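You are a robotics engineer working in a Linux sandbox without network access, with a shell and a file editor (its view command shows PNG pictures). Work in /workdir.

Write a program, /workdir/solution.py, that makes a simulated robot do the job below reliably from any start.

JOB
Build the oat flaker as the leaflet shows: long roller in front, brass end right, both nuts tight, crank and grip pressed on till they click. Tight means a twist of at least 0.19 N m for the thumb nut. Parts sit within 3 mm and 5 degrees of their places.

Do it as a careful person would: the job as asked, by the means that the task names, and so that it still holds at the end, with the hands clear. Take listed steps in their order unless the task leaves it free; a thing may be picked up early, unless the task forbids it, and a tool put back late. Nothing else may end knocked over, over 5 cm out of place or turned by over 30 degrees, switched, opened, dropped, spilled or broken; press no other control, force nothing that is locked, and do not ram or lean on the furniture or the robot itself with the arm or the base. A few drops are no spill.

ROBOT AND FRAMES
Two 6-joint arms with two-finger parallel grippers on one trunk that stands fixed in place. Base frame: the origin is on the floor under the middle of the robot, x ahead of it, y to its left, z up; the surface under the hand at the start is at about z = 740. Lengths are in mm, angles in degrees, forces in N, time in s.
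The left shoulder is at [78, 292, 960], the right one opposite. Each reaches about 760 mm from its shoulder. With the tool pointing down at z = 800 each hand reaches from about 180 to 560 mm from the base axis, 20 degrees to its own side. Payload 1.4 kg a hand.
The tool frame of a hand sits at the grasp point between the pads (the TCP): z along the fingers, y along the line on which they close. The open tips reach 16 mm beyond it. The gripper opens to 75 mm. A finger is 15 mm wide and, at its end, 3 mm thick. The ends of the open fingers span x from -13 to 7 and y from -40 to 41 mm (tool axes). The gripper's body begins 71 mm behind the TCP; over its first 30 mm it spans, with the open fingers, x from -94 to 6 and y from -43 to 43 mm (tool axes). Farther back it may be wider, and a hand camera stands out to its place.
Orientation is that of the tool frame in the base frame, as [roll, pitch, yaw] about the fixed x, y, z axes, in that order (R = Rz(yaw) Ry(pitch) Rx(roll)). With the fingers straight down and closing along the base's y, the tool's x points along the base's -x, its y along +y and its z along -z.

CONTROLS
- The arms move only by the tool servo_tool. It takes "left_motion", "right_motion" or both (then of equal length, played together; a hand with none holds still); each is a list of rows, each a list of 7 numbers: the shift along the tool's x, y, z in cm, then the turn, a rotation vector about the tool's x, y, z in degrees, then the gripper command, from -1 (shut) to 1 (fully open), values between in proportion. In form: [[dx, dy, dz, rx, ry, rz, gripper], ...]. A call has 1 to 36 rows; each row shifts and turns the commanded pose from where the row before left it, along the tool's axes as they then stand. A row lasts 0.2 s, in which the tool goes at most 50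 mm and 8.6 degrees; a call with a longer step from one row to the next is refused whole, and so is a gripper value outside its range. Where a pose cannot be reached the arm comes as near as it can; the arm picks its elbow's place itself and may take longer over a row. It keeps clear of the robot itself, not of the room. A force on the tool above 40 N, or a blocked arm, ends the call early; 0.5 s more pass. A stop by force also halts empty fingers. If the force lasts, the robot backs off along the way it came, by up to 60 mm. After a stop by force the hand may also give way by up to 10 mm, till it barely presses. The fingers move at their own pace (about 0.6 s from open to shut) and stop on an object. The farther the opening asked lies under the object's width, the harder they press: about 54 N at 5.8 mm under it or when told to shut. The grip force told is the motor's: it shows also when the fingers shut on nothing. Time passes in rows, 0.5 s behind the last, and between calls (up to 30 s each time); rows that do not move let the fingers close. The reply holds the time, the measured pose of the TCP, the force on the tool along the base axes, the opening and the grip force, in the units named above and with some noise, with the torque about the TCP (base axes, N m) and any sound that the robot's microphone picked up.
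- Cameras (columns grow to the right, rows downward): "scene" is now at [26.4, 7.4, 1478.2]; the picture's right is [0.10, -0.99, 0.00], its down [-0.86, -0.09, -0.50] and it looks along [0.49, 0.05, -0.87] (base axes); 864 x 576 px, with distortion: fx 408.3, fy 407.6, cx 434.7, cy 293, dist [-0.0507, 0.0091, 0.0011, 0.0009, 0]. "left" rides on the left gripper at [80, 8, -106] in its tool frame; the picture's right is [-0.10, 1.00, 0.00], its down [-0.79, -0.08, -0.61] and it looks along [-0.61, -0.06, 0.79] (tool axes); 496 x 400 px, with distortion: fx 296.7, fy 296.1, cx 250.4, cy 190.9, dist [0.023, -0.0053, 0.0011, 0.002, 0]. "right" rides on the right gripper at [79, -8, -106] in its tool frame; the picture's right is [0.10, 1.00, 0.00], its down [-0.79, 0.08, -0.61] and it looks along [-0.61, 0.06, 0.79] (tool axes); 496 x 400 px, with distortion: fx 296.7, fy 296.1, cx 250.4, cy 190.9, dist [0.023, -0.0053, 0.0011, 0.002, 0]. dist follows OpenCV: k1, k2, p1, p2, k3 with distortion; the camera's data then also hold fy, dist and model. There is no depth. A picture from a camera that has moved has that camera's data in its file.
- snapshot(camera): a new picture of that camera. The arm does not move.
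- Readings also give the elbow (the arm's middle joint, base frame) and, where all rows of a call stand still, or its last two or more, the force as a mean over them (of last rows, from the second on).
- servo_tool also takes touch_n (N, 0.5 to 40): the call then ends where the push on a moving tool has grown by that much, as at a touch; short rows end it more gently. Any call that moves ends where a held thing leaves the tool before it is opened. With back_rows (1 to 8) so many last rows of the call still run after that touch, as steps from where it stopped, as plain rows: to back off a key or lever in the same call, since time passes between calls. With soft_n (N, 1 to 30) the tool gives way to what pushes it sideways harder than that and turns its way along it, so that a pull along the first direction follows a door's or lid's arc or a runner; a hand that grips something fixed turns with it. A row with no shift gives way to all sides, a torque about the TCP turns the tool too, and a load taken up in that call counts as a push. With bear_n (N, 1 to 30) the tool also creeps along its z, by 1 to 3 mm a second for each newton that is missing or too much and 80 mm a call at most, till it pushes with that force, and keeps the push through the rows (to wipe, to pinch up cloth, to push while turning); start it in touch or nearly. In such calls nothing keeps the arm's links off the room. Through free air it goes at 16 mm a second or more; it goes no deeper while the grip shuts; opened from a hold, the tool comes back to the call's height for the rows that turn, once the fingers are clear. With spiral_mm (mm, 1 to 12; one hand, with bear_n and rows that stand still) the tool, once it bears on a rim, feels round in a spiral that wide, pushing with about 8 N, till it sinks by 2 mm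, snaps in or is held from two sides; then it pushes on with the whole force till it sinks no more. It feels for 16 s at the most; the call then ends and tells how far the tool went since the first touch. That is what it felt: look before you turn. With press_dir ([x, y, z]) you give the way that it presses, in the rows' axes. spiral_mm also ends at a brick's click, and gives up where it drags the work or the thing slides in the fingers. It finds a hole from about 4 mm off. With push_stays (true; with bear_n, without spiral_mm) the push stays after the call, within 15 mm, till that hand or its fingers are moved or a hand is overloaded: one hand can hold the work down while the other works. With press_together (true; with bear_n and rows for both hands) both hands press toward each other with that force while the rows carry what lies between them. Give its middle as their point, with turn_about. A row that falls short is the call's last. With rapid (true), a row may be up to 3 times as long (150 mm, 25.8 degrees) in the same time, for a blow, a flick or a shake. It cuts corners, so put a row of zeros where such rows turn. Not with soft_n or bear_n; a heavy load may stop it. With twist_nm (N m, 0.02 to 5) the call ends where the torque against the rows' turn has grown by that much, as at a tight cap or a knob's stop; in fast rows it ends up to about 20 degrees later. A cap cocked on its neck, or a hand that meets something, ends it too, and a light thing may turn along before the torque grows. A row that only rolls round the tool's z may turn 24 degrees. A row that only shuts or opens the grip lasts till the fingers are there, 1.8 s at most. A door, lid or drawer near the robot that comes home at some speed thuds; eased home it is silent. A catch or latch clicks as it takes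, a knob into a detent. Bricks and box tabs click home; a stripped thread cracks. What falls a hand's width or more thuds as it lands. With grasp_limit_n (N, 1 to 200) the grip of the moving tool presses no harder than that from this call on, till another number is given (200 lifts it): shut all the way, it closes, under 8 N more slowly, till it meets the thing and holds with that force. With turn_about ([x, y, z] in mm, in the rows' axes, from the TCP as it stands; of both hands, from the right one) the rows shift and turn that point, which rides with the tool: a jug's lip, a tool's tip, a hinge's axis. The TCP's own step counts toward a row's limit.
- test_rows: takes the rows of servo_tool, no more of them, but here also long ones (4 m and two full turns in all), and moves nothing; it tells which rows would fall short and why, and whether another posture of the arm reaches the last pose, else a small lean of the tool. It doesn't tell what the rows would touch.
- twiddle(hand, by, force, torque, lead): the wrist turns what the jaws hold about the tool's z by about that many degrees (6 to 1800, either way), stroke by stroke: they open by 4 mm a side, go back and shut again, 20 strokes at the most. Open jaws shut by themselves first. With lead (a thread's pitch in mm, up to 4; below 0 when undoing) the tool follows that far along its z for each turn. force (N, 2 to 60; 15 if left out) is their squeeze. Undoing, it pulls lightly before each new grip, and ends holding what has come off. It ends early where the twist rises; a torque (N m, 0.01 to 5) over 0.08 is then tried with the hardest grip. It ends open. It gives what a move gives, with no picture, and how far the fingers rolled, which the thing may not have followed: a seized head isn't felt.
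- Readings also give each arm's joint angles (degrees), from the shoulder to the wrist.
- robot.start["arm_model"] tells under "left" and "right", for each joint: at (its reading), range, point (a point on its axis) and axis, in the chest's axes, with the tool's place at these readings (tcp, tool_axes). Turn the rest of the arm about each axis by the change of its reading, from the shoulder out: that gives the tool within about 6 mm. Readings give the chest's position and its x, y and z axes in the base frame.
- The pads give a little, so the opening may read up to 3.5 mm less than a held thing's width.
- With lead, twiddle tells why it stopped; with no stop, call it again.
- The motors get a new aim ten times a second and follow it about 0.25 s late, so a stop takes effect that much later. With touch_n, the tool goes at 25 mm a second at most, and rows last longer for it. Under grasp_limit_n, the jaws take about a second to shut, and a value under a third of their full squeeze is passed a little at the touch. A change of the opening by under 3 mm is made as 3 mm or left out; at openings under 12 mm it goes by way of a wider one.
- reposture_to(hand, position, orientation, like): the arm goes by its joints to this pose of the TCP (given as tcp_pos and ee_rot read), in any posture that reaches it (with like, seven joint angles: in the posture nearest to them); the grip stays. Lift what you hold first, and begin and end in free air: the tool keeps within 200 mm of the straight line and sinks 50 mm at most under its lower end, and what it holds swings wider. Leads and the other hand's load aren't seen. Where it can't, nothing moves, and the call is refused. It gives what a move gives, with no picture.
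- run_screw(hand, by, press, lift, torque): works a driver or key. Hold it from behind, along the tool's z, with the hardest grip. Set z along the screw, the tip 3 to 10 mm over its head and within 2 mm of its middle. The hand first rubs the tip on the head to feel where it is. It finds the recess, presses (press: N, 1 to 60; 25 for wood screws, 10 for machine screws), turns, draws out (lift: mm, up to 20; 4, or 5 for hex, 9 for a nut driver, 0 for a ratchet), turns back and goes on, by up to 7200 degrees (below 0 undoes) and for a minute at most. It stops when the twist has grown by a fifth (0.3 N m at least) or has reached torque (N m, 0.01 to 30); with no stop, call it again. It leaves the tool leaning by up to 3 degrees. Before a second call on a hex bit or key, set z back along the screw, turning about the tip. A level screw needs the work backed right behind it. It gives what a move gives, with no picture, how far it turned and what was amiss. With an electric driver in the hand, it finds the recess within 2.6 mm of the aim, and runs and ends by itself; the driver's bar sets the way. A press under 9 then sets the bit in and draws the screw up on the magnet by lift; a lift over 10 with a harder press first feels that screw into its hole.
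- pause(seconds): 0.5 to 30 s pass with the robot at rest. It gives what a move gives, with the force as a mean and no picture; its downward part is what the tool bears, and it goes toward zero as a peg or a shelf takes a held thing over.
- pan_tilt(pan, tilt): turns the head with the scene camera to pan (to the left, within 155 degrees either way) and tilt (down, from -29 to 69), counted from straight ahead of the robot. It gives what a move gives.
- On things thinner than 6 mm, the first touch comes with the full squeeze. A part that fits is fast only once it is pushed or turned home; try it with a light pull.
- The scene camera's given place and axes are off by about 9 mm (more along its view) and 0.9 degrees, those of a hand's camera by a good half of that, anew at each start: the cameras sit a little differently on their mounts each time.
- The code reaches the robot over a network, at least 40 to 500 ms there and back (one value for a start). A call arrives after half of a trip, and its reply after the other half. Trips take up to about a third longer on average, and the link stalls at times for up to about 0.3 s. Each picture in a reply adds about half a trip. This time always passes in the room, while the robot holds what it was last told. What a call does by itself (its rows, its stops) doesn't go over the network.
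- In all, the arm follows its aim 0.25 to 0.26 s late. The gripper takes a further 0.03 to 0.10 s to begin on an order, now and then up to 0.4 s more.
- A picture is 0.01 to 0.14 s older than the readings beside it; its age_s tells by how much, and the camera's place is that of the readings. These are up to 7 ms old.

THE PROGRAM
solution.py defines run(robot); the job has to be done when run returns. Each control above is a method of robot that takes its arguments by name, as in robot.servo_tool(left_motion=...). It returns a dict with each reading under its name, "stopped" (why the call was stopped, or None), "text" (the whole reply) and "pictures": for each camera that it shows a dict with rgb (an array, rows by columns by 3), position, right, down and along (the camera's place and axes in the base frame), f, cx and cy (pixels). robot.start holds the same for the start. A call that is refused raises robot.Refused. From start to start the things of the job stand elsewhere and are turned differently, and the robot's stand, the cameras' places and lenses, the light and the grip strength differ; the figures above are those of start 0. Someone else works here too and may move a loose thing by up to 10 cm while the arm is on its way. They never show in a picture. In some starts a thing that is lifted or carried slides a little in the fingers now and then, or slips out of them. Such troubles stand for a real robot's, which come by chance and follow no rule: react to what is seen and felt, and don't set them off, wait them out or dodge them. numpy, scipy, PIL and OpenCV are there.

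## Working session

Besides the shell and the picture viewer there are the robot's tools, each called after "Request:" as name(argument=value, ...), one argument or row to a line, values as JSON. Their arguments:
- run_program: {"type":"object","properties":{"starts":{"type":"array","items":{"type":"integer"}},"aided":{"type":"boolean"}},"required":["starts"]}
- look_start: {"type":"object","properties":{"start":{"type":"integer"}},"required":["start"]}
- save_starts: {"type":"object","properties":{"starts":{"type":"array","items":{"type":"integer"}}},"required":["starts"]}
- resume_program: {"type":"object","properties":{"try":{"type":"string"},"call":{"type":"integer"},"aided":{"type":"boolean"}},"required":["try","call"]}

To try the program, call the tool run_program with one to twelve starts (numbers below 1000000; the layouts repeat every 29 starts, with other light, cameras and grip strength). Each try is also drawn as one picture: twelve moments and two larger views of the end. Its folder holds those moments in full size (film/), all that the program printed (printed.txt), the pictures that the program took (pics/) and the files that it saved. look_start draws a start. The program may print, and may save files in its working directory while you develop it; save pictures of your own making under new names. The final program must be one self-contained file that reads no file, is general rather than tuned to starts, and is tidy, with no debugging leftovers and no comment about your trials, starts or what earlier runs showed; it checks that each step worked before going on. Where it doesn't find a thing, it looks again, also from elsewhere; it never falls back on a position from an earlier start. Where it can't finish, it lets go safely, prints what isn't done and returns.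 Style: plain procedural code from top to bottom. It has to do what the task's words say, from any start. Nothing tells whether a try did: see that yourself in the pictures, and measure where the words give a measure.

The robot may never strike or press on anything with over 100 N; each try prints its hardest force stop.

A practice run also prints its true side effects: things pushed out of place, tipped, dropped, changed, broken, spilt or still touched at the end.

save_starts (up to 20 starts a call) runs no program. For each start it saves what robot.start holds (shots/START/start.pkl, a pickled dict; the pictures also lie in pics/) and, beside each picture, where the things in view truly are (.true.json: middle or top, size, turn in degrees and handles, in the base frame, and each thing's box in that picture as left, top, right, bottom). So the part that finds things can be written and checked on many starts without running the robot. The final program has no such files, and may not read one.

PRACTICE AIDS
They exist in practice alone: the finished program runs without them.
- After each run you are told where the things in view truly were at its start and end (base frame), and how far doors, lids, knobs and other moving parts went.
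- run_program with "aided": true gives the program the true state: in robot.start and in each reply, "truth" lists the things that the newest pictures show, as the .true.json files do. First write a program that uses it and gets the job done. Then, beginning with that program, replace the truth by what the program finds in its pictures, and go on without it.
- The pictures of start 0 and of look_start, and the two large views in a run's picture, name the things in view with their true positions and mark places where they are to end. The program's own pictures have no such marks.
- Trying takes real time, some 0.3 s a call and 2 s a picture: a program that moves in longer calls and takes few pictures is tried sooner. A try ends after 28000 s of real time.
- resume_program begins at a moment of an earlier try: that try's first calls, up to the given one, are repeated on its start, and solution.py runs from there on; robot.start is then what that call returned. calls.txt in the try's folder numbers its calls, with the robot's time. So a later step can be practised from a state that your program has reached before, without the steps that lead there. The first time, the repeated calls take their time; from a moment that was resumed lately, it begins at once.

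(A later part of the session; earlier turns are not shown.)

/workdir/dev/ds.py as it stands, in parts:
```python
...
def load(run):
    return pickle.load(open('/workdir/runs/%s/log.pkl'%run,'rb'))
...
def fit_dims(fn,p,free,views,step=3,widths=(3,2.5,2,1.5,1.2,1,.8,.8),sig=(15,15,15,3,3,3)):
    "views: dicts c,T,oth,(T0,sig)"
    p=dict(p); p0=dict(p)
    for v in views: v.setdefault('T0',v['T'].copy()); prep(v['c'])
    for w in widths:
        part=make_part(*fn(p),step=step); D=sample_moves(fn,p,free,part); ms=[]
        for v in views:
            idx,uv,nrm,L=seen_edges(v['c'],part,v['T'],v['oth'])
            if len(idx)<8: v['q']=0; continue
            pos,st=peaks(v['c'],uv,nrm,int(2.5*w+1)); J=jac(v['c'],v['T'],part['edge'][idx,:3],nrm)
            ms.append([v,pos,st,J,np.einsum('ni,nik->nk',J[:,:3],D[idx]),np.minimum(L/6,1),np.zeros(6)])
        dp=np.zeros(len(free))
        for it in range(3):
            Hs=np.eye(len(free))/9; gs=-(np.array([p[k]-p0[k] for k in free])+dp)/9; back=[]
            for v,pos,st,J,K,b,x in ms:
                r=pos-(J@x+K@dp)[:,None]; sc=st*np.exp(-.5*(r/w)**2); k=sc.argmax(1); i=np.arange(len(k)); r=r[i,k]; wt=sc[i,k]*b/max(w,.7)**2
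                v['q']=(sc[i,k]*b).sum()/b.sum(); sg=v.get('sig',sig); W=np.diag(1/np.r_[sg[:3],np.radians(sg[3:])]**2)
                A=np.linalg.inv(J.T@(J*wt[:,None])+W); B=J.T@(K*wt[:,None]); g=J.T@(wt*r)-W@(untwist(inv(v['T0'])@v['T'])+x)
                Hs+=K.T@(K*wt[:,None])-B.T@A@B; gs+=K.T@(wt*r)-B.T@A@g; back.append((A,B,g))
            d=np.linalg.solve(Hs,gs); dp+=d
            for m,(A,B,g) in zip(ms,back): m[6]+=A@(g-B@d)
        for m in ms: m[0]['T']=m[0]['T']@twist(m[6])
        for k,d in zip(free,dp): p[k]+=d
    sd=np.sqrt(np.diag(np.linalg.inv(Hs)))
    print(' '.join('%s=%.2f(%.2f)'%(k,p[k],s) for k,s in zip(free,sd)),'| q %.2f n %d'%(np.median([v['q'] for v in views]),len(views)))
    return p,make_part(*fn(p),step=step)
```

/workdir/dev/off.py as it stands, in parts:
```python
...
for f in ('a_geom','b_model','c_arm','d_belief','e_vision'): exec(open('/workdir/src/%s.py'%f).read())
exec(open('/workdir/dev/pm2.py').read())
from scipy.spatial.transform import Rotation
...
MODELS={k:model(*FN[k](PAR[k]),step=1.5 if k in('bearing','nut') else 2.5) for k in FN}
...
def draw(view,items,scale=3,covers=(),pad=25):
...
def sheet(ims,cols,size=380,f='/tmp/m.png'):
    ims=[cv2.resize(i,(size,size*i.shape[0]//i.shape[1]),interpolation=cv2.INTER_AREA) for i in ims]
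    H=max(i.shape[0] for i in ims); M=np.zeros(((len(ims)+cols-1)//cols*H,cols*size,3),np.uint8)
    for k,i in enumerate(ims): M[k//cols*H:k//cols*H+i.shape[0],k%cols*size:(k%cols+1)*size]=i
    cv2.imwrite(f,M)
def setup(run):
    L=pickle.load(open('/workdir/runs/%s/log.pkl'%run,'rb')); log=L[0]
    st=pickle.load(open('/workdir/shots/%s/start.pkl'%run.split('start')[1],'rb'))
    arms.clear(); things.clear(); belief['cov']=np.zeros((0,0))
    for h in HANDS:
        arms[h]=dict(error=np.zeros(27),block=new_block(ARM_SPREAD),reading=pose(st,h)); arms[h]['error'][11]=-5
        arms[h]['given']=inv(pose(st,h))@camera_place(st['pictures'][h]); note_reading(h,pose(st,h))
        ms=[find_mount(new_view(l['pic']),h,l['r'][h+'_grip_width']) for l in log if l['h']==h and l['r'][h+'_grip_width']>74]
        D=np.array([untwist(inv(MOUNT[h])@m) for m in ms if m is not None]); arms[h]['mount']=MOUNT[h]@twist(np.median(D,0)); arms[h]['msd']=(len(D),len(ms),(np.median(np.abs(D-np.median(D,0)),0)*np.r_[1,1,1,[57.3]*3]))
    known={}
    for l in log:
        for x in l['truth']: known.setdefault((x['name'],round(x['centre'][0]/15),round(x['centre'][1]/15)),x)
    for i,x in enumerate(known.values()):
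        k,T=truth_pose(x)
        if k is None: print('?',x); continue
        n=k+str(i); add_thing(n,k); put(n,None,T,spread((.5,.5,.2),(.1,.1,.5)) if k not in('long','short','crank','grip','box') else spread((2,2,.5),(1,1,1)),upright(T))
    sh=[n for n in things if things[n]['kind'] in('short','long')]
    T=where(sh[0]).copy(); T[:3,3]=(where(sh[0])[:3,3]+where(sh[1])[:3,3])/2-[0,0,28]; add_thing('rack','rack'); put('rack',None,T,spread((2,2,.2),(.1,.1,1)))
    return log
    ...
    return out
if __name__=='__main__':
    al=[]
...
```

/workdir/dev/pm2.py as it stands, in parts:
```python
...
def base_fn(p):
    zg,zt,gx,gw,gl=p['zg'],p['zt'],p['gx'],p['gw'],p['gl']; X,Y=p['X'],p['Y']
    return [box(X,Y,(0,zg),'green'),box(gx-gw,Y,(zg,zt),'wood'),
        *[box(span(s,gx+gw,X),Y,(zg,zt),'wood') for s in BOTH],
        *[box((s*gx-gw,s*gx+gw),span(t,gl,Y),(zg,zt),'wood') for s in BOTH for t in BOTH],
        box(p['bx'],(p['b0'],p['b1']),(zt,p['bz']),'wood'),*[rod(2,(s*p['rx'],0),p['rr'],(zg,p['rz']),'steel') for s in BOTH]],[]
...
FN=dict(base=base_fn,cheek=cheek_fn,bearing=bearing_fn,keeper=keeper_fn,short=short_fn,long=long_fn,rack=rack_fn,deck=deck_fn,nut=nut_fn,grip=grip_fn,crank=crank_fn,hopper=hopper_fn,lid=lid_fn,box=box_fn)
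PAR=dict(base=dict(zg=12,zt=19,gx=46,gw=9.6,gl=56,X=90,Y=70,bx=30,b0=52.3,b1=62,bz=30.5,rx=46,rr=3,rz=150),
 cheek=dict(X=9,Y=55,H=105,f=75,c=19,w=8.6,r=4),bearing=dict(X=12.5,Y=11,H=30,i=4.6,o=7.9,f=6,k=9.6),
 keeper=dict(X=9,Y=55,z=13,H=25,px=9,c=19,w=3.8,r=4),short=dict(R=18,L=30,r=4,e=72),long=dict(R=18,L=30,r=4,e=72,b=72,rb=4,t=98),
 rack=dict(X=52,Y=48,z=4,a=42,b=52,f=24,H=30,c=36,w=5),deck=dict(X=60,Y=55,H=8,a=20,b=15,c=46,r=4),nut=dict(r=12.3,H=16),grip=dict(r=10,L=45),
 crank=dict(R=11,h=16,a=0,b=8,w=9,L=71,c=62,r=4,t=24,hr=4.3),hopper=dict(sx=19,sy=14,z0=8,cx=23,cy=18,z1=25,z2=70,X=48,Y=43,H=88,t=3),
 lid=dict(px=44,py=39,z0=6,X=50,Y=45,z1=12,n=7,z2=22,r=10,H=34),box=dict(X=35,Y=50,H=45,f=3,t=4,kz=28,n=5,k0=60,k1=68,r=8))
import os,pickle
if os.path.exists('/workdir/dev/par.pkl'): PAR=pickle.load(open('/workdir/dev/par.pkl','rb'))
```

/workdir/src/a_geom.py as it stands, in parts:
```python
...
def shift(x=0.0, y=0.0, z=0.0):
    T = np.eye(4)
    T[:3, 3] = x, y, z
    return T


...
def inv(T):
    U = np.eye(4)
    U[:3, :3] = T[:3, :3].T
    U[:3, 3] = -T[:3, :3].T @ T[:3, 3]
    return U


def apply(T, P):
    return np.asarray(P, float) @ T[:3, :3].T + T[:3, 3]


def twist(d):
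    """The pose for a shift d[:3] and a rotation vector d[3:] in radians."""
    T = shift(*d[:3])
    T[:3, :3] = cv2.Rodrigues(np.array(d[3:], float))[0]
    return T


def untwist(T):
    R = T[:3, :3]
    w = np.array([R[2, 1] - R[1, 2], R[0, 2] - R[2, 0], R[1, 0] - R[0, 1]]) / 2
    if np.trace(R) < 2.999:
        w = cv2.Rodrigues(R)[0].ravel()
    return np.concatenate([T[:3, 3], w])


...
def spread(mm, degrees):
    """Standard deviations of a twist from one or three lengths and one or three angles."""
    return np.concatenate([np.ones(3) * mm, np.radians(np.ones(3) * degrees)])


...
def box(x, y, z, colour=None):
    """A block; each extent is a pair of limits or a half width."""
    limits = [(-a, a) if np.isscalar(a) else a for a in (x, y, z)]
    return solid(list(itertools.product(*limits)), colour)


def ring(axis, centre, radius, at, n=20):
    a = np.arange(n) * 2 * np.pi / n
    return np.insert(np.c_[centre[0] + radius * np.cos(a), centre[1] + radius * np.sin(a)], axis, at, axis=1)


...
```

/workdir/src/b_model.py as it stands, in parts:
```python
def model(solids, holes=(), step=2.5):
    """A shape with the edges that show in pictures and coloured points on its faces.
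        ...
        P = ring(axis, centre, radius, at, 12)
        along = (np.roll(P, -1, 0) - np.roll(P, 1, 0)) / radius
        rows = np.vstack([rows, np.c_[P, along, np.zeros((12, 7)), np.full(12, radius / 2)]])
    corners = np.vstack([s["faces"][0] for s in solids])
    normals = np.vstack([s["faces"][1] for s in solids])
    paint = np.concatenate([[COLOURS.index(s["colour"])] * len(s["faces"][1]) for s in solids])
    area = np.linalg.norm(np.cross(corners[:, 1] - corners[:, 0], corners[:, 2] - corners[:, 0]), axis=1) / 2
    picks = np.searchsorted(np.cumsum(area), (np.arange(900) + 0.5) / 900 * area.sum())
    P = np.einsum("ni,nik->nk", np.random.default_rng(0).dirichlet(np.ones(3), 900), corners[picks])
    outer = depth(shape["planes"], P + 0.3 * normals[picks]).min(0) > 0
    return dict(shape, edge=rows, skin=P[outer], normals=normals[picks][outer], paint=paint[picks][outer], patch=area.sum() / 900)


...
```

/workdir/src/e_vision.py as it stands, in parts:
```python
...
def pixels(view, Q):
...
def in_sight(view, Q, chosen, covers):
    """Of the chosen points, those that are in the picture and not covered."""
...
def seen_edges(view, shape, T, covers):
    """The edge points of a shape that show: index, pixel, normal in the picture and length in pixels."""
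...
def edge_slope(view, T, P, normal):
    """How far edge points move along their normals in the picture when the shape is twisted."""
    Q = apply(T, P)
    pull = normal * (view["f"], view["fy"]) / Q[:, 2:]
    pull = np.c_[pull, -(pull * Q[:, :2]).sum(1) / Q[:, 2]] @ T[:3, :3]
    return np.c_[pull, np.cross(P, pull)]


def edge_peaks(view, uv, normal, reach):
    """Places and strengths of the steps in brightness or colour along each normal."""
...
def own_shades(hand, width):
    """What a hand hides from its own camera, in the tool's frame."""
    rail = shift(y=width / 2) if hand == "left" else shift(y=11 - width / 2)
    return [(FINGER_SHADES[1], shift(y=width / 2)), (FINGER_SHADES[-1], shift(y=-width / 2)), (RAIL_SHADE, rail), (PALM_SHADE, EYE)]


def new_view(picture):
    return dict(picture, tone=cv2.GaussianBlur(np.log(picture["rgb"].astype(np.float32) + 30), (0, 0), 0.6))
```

```bash
cd /workdir && cat > dev/dims.py <<'E'
exec(open('/workdir/dev/off.py').read().split("if __name__")[0])
LOGS={}
def getview(o):
    if o['run'] not in LOGS: LOGS[o['run']]=pickle.load(open('/workdir/runs/%s/log.pkl'%o['run'],'rb'))[0]
    l=LOGS[o['run']][o['i']]
    if 'v' not in l: l['v']=new_view(l['pic'])
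    return l['v']
def covers(o): return [(s,inv(o['mount'])@U) for s,U in own_shades(o['h'],o['w'])]+[(MODELS[k],T) for k,T in o['cov']]
def moves(k,p,free,part):
    S0,H0=FN[k](p); e=part['edge']; A=[];B=[];ids=[]
    for si,s in enumerate(S0):
        for a,b,*_ in s['edges']: A.append(s['points'][a]);B.append(s['points'][b]);ids.append((si,a,b))
    A=np.array(A);B=np.array(B); U=B-A; L2=(U*U).sum(1)
    f=np.clip(((e[:,None,:3]-A)*U).sum(2)/L2,0,1); d=np.linalg.norm(A+f[...,None]*U-e[:,None,:3],axis=2)+(1-np.abs(e[:,3:6]@(U/np.sqrt(L2)[:,None]).T))
    j=d.argmin(1); f=f[np.arange(len(e)),j][:,None]; out=[]
    for name in free:
        S1,H1=FN[k]({**p,name:p[name]+.05}); dP=[(b['points']-a['points'])/.05 for a,b in zip(S0,S1)]
        da=np.array([dP[s][a] for s,a,b in ids]); db=np.array([dP[s][b] for s,a,b in ids]); D=da[j]*(1-f)+db[j]*f
        if H0: D[-12*len(H0):]=np.vstack([(ring(*b,12)-ring(*a,12))/.05 for a,b in zip(H0,H1)])
        out.append(D)
    return np.stack(out,-1)
def fit_dims(k,free,O,widths=(4,3,2.5,2,1.5,1.2,1,.8),sig=(3,.8),prior=3):
    p=dict(PAR[k]); p0=dict(p); V=[dict(c=getview(o),T=o['T'].copy(),T0=o['T'],oth=covers(o)) for o in O]; W=np.diag(1/spread(*sig)**2)
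    st_=1.5 if k in('bearing','nut') else 2.5
    for w in widths:
        part=model(*FN[k](p),step=st_); D=moves(k,p,free,part); ms=[]
        for v in V:
            idx,uv,nrm,L=seen_edges(v['c'],part,v['T'],v['oth'])
            if len(idx)<8: v['q']=0; continue
            pos,st=edge_peaks(v['c'],uv,nrm,int(2.5*w+1)); J=edge_slope(v['c'],v['T'],part['edge'][idx,:3],nrm)
            ms.append([v,pos,st,J,np.einsum('ni,nik->nk',J[:,:3],D[idx]),np.minimum(L/6,1),np.zeros(6)])
        dp=np.zeros(len(free))
        for it in range(3):
            Hs=np.eye(len(free))/prior**2; gs=-(np.array([p[n]-p0[n] for n in free])+dp)/prior**2; back=[]
            for v,pos,st,J,K,b,x in ms:
                r=pos-(J@x+K@dp)[:,None]; sc=st*np.exp(-.5*(r/w)**2); j=sc.argmax(1); i=np.arange(len(j)); r=r[i,j]; wt=sc[i,j]*b/max(w,.7)**2
                v['q']=(sc[i,j]*b).sum()/b.sum()
                A=np.linalg.inv(J.T@(J*wt[:,None])+W); B=J.T@(K*wt[:,None]); g=J.T@(wt*r)-W@(untwist(inv(v['T0'])@v['T'])+x)
                Hs+=K.T@(K*wt[:,None])-B.T@A@B; gs+=K.T@(wt*r)-B.T@A@g; back.append((A,B,g))
            d=np.linalg.solve(Hs,gs); dp+=d
            for m,(A,B,g) in zip(ms,back): m[6]+=A@(g-B@d)
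        for m in ms: m[0]['T']=m[0]['T']@twist(m[6])
        for n,d in zip(free,dp): p[n]+=d
    sd=np.sqrt(np.diag(np.linalg.inv(Hs)))
    print(k,' '.join('%s=%.2f(%.2f)'%(n,p[n],s) for n,s in zip(free,sd)),'| q %.2f n %d'%(np.median([v['q'] for v in V]),len(V)))
    PAR[k]={n:float(x) for n,x in p.items()}; MODELS[k]=model(*FN[k](p),step=st_)
    return V
def show(k,V,n=4,scale=3): 
    return [draw(v['c'],[(MODELS[k],v['T'])],scale,v['oth'],12) for v in V[:n]]
def pick(al,k,n=24,q=.45): return sorted([o for o in al if o['k']==k and o['q']>q],key=lambda o:-o['L']*o['q'])[:n]
def save(): pickle.dump(PAR,open('/workdir/dev/par.pkl','wb'))
E
cat > /tmp/w.py <<'E'
import sys
src=open('/workdir/dev/off.py').read().replace("exec(open('/workdir/dev/pm2.py').read())","exec(open('/workdir/dev/pm2.py').read()); WANDER=spread(6,1.5); ARM_SPREAD[-6:]=WANDER")
exec(src)
E
export OMP_NUM_THREADS=1 OPENBLAS_NUM_THREADS=1; python /tmp/w.py 008_start0 008_start2 008_start9 | grep start
cat > /tmp/g.py <<'E'
exec(open('/workdir/dev/dims.py').read())
al=pickle.load(open('/tmp/off_008.pkl','rb'))+pickle.load(open('/tmp/off_006.pkl','rb')); ims=[]
for k,free in dict(base='zg zt gx gw gl bx b0 b1 bz rx rr rz',cheek='X f c w r',bearing='i o f k X Y',keeper='X z px c w r',deck='H a b c r',nut='r').items():
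    V=fit_dims(k,free.split(),pick(al,k,q=.55)); ims+=show(k,V,2)
sheet(ims,4,460); save()
E
python /tmp/g.py
```

```text
008_start0 28s base 0.71/21 cheek 0.72/31 bearing 0.61/49 keeper 0.82/24 short 0.57/18 long 0.52/16 rack 0.51/17 deck 0.73/18 nut 0.73/12 hopper 0.55/20 lid 0.64/16 box 0.73/22 strain [2.07 8.66]
008_start2 28s base 0.66/20 cheek 0.61/32 bearing 0.52/50 keeper 0.64/26 short 0.50/21 long 0.56/18 rack 0.53/20 deck 0.72/21 nut 0.69/9 hopper 0.60/10 lid 0.58/13 box 0.72/19 strain [ 2.45 14.48]
008_start9 32s base 0.67/23 cheek 0.69/37 bearing 0.58/50 keeper 0.73/18 short 0.53/19 long 0.50/17 rack 0.55/19 deck 0.69/18 nut 0.70/14 hopper 0.50/13 lid 0.59/12 box 0.69/16 strain [ 2.34 10.22]
base zg=13.12(0.08) zt=20.55(0.09) gx=46.09(0.03) gw=9.64(0.02) gl=56.61(0.07) bx=30.34(0.12) b0=52.48(0.10) b1=62.10(0.16) bz=32.02(0.15) rx=46.17(0.03) rr=2.90(0.02) rz=150.93(0.22) | q 0.78 n 24
cheek X=8.89(0.02) f=74.91(0.06) c=18.58(0.02) w=8.39(0.02) r=3.50(0.07) | q 0.79 n 24
bearing i=4.31(0.02) o=7.83(0.03) f=7.69(0.10) k=9.58(0.04) X=12.76(0.04) Y=11.18(0.03) | q 0.79 n 24
keeper X=8.95(0.02) z=13.26(0.05) px=8.87(0.07) c=18.65(0.05) w=3.81(0.05) r=3.53(0.07) | q 0.82 n 24
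deck H=7.70(0.04) a=23.64(0.04) b=17.80(0.04) c=45.05(0.09) r=3.72(0.06) | q 0.92 n 24
nut r=12.24(0.05) | q 0.84 n 24
```

View /tmp/m.png

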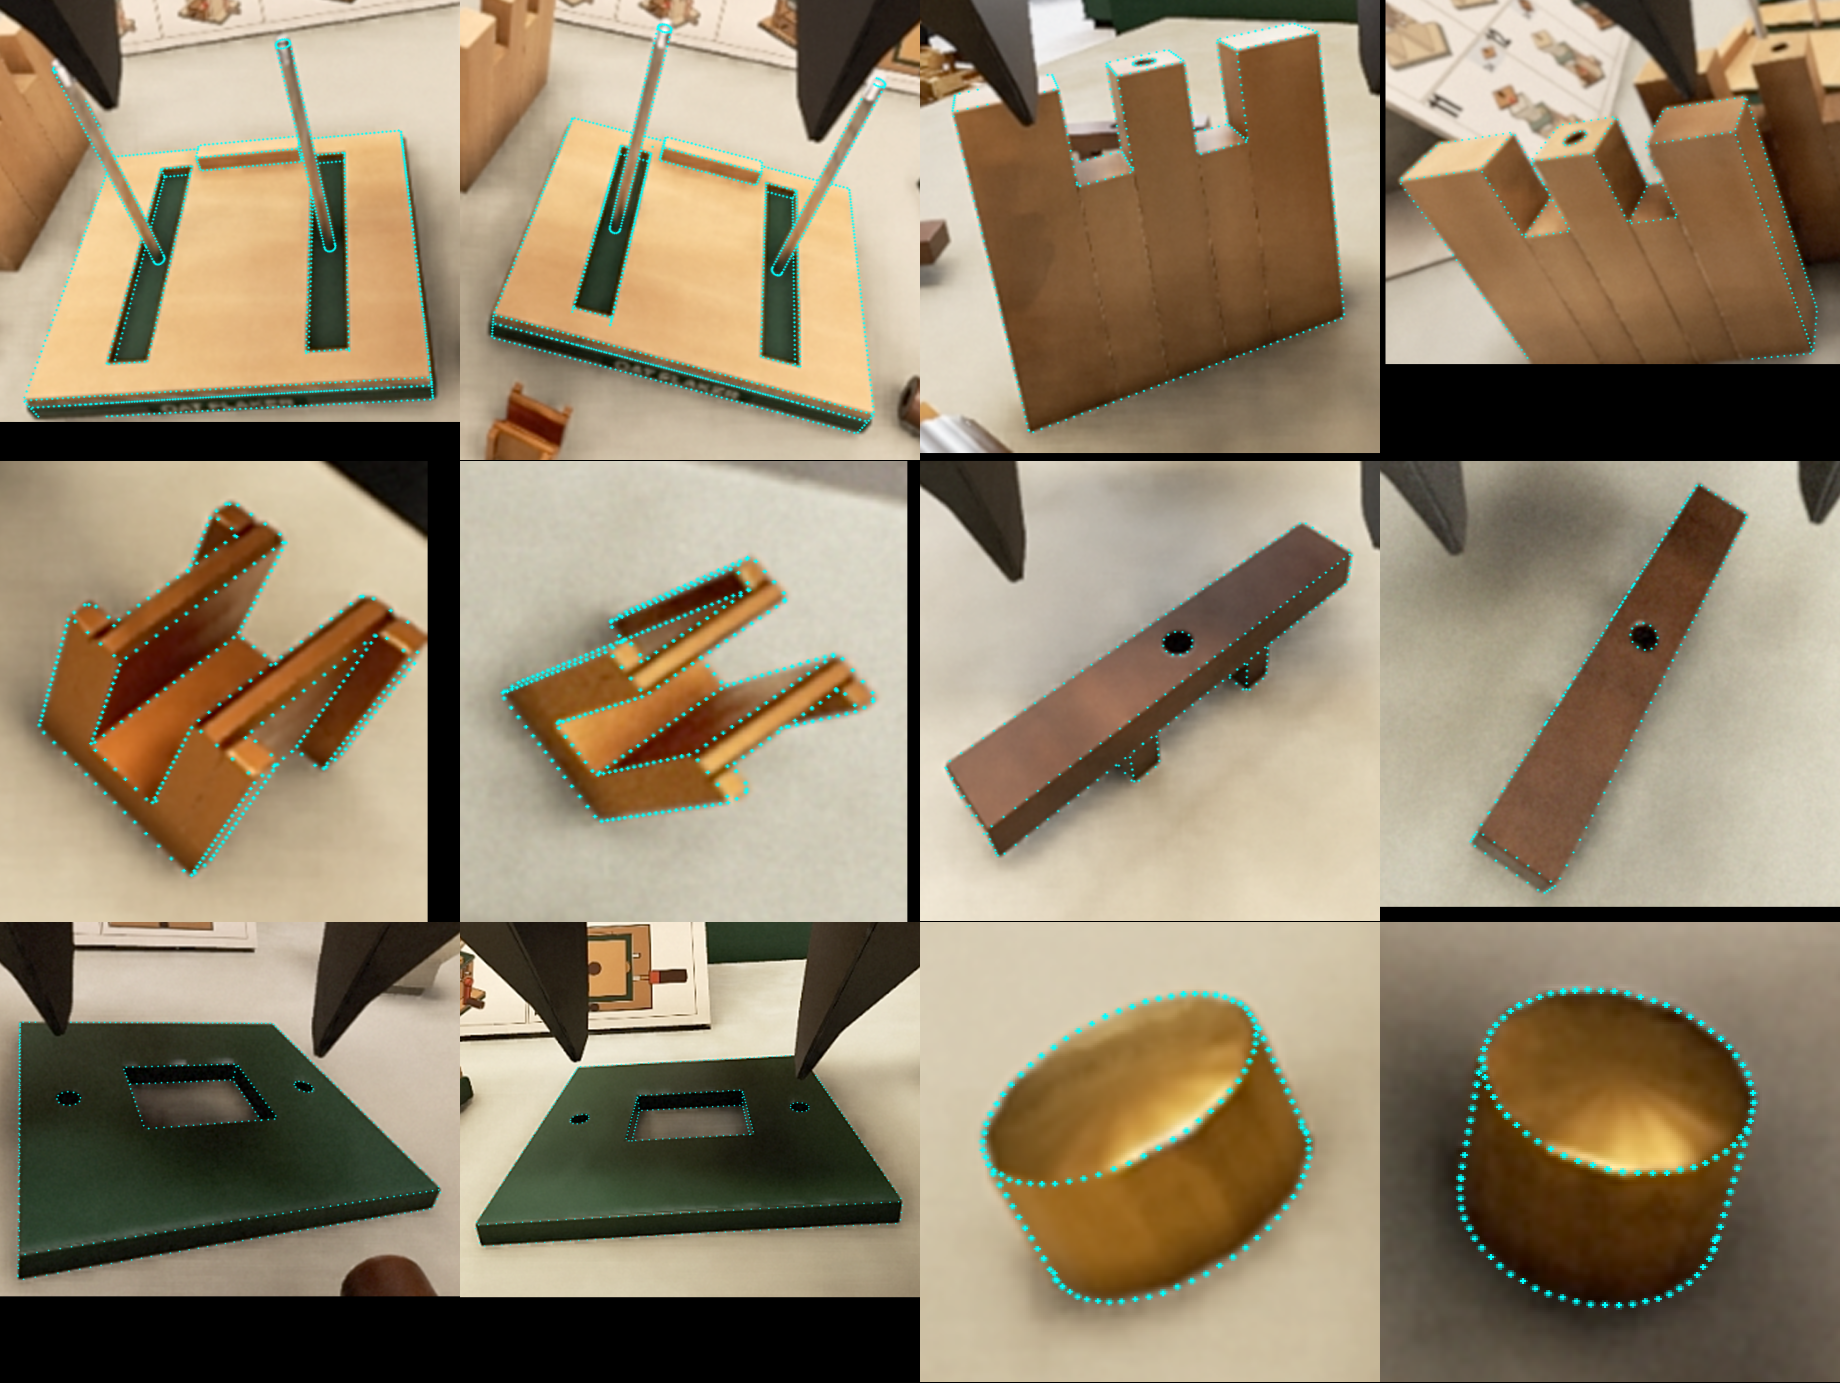

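```bash
cd /workdir && python - <<'E'
s=open('dev/pm2.py').read()
s=s.replace("X,Y=p['X'],p['Y']\n    return [box(X,Y,(0,zg),'green')","X,Y=p['X'],p['Y']\n    return [box(p['GX'],p['GY'],(0,p['g0']),'green'),box(X,Y,(p['g0'],zg),'green')")
open('dev/pm2.py','w').write(s)
import pickle
P=pickle.load(open('dev/par.pkl','rb'))
P['base']=dict(GX=90,GY=70,g0=8,zg=12.3,zt=20,gx=45,gw=9.4,gl=55.4,X=88,Y=68,bx=30,b0=51.3,b1=61,bz=31,rx=45,rr=2.9,rz=149)
P['deck'].update(a=23.5,b=17.6)
pickle.dump(P,open('dev/par.pkl','wb'))
E
export OMP_NUM_THREADS=1 OPENBLAS_NUM_THREADS=1
cat > /tmp/g.py <<'E'
exec(open('/workdir/dev/dims.py').read())
al=pickle.load(open('/tmp/off_008.pkl','rb'))+pickle.load(open('/tmp/off_006.pkl','rb')); ims=[]
O=[o for o in al if o['k']=='base' and o['q']>.55]
O=sorted(O,key=lambda o:-o['L']*o['q'])[:70:2]
for o in O: o['T']=shift(*(-.022*o['T'][:3,3]))@o['T']
V=fit_dims('base','GX GY g0 zg zt gw gl X Y bx b0 b1 bz rr rz'.split(),O,sig=(6,1.5))
def zoom(v,P,h=32,k='base'):
    im=draw(v['c'],[(MODELS[k],v['T'])],7,v['oth'],None)[::-1,::-1]; c=(pixels(v['c'],apply(v['T'],P))*7).astype(int)+500
    return np.ascontiguousarray(cv2.copyMakeBorder(np.ascontiguousarray(im),500,500,500,500,0)[c[1]-h*7:c[1]+h*7,c[0]-h*7:c[0]+h*7][::-1,::-1])
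for P in ([90,-70,10],[-90,-70,10],[45,0,146]):
    ok=[v for v in V if len(in_sight(v['c'],apply(v['T'],[P]),np.array([True]),v['oth'])[0])]
    ims+=[zoom(v,P) for v in sorted(ok,key=lambda v:np.linalg.norm(apply(v['T'],P)))[:4]]
sheet(ims,4,448); save()
E
python /tmp/g.py
```

```text
base GX=90.47(0.06) GY=70.15(0.06) g0=8.77(0.08) zg=8.96(0.09) zt=15.96(0.08) gw=9.39(0.02) gl=55.18(0.07) X=87.80(0.04) Y=68.24(0.05) bx=29.53(0.11) b0=50.99(0.09) b1=60.29(0.14) bz=27.38(0.13) rr=2.84(0.02) rz=145.89(0.19) | q 0.72 n 35
```

View /tmp/m.png

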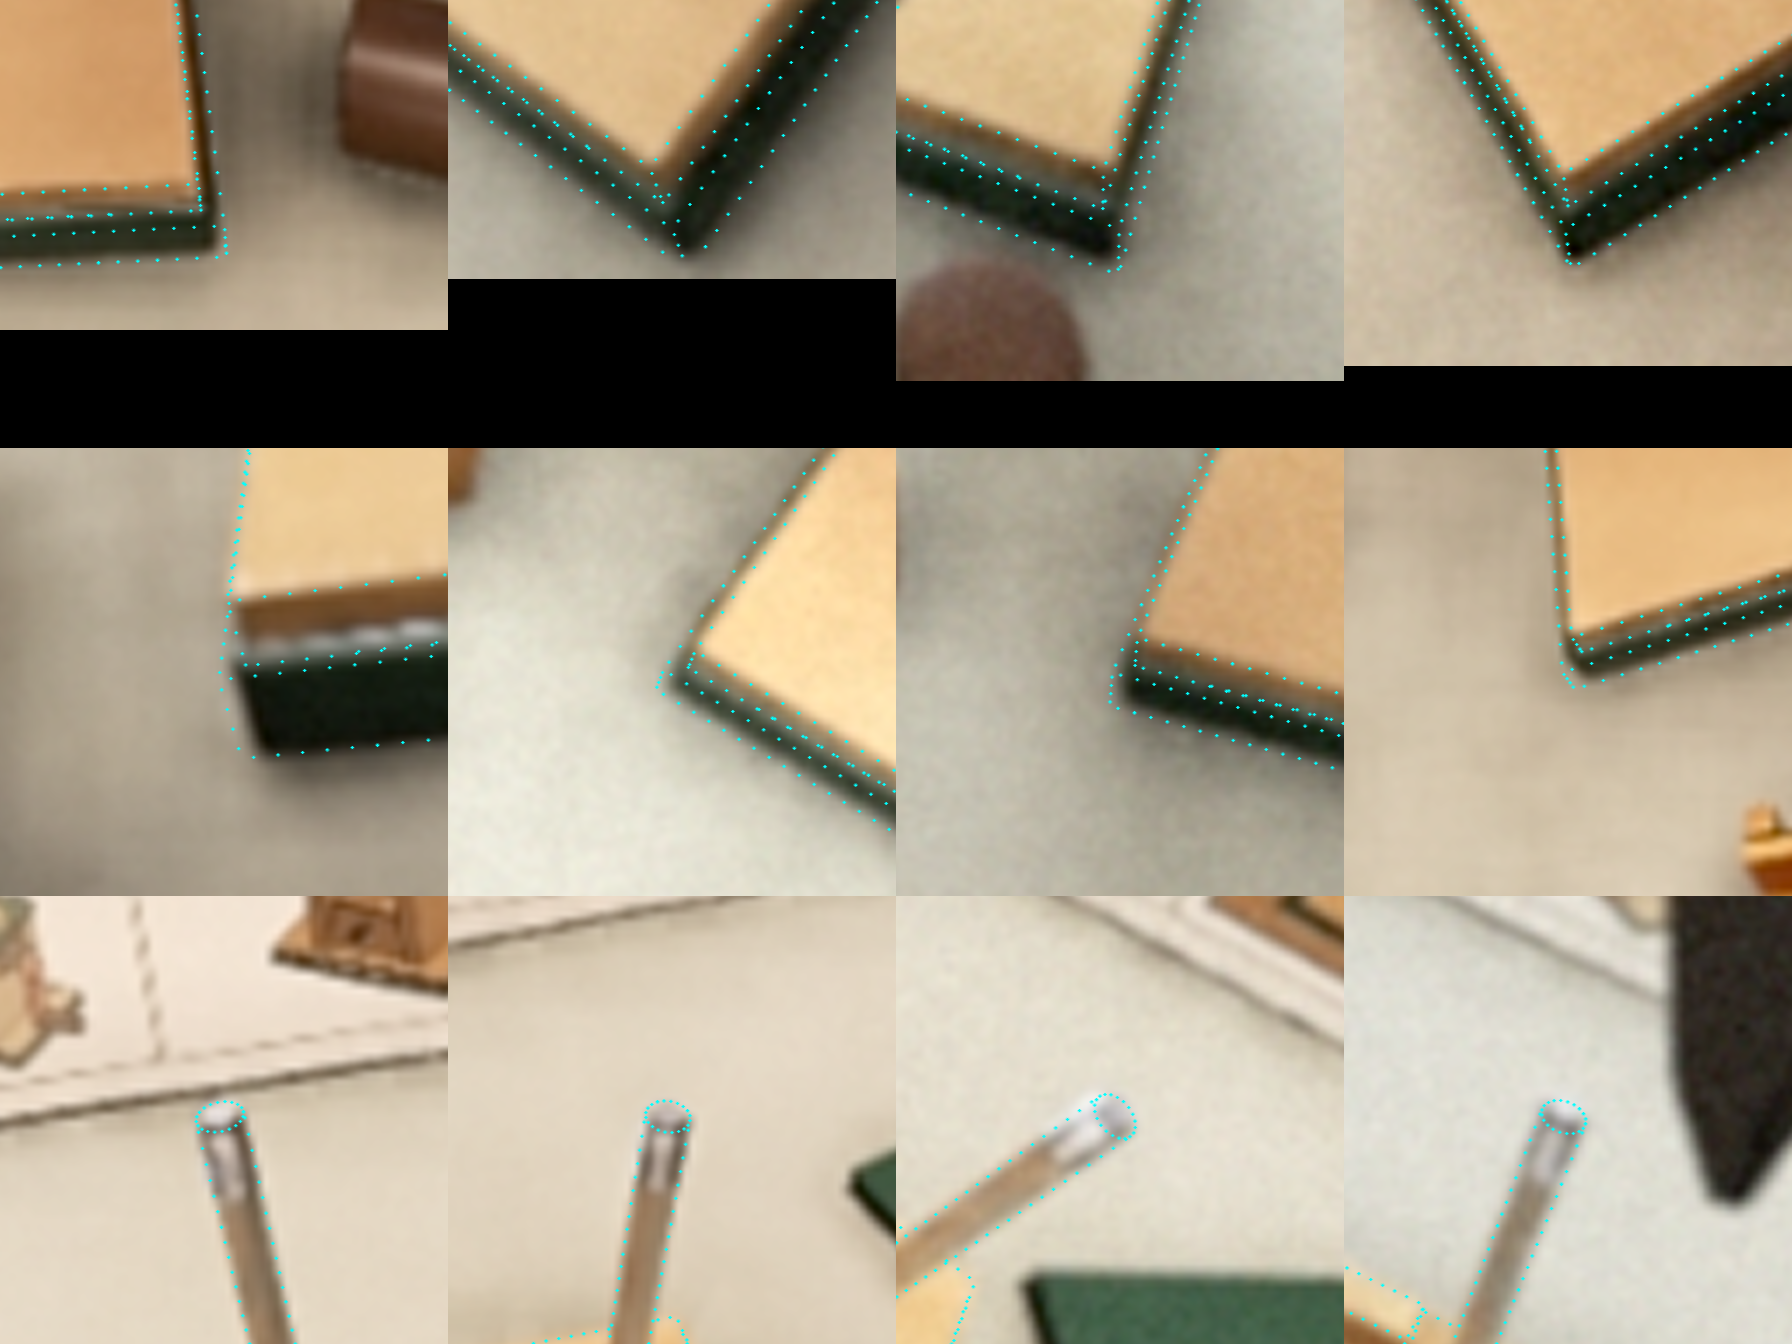

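```bash
cd /workdir && python - <<'E'
s=open('dev/pm2.py').read()
s=s.replace("box(p['GX'],p['GY'],(0,p['g0']),'green'),box(X,Y,(p['g0'],zg),'green')","box(p['GX'],p['GY'],(0,zg),'green')")
open('dev/pm2.py','w').write(s)
import pickle
P=pickle.load(open('dev/par.pkl','rb'))
P['base']=dict(GX=89,GY=69.5,zg=12.5,zt=19.5,gx=45,gw=9.4,gl=55.3,X=88,Y=68,bx=29.6,b0=51,b1=60.5,bz=31,rx=45,rr=2.85,rz=149.5)
P['hopper'].update(sx=23,sy=17,cx=27,cy=21)
pickle.dump(P,open('dev/par.pkl','wb'))
E
export OMP_NUM_THREADS=1 OPENBLAS_NUM_THREADS=1
cat > /tmp/g.py <<'E'
exec(open('/workdir/dev/dims.py').read())
al=pickle.load(open('/tmp/off_008.pkl','rb'))+pickle.load(open('/tmp/off_006.pkl','rb')); ims=[]
O=[o for o in al if o['k']=='base' and o['q']>.55]
O=sorted(O,key=lambda o:-o['L']*o['q'])[:70:2]
for o in O: o['T']=shift(*(-.022*o['T'][:3,3]))@o['T']
V=fit_dims('base','GX GY zg zt gw gl X Y bx b0 b1 bz rr rz'.split(),O,sig=(6,1.5),widths=(2.5,2,1.5,1.2,1,.8,.8))
for k,free in dict(short='L r',long='L r e b rb',rack='X Y z a b f H c w',hopper='sx sy z0 cx cy z1 z2 t',lid='px py z0 z1 n z2 r',box='Y f t kz n k0 k1 r').items():
    V=fit_dims(k,free.split(),pick(al,k,q=.45),widths=(6,5,4,3,2.5,2,1.5,1.2,1,.8),sig=(2,.7)); ims+=show(k,V,2)
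sheet(ims,4,460); save()
E
python /tmp/g.py
```

```text
base GX=88.21(0.06) GY=68.82(0.05) zg=12.71(0.07) zt=18.74(0.08) gw=9.36(0.02) gl=55.21(0.07) X=87.89(0.05) Y=68.24(0.05) bx=29.46(0.11) b0=51.02(0.09) b1=60.37(0.14) bz=30.11(0.13) rr=2.84(0.02) rz=147.19(0.20) | q 0.77 n 35
short L=30.69(0.05) r=3.23(0.03) | q 0.72 n 24
long L=30.65(0.05) r=2.98(0.02) e=71.83(0.15) b=72.41(0.10) rb=3.78(0.03) | q 0.71 n 24
rack X=51.84(0.10) Y=49.44(0.09) z=3.46(0.08) a=41.86(0.08) b=51.93(0.09) f=28.02(0.15) H=29.78(0.10) c=36.12(0.07) w=2.85(0.04) | q 0.62 n 24
hopper sx=21.23(0.09) sy=15.96(0.08) z0=6.50(0.10) cx=24.68(0.06) cy=18.45(0.06) z1=24.10(0.10) z2=70.09(0.04) t=2.99(0.03) | q 0.68 n 24
lid px=38.86(0.16) py=30.69(0.22) z0=9.23(0.08) z1=13.11(0.07) n=7.64(0.06) z2=23.92(0.10) r=10.87(0.03) | q 0.76 n 24
box Y=50.18(0.03) f=3.43(0.08) t=3.84(0.02) kz=26.06(0.10) n=5.04(0.09) k0=59.28(0.07) k1=67.76(0.08) r=7.73(0.07) | q 0.83 n 24
```

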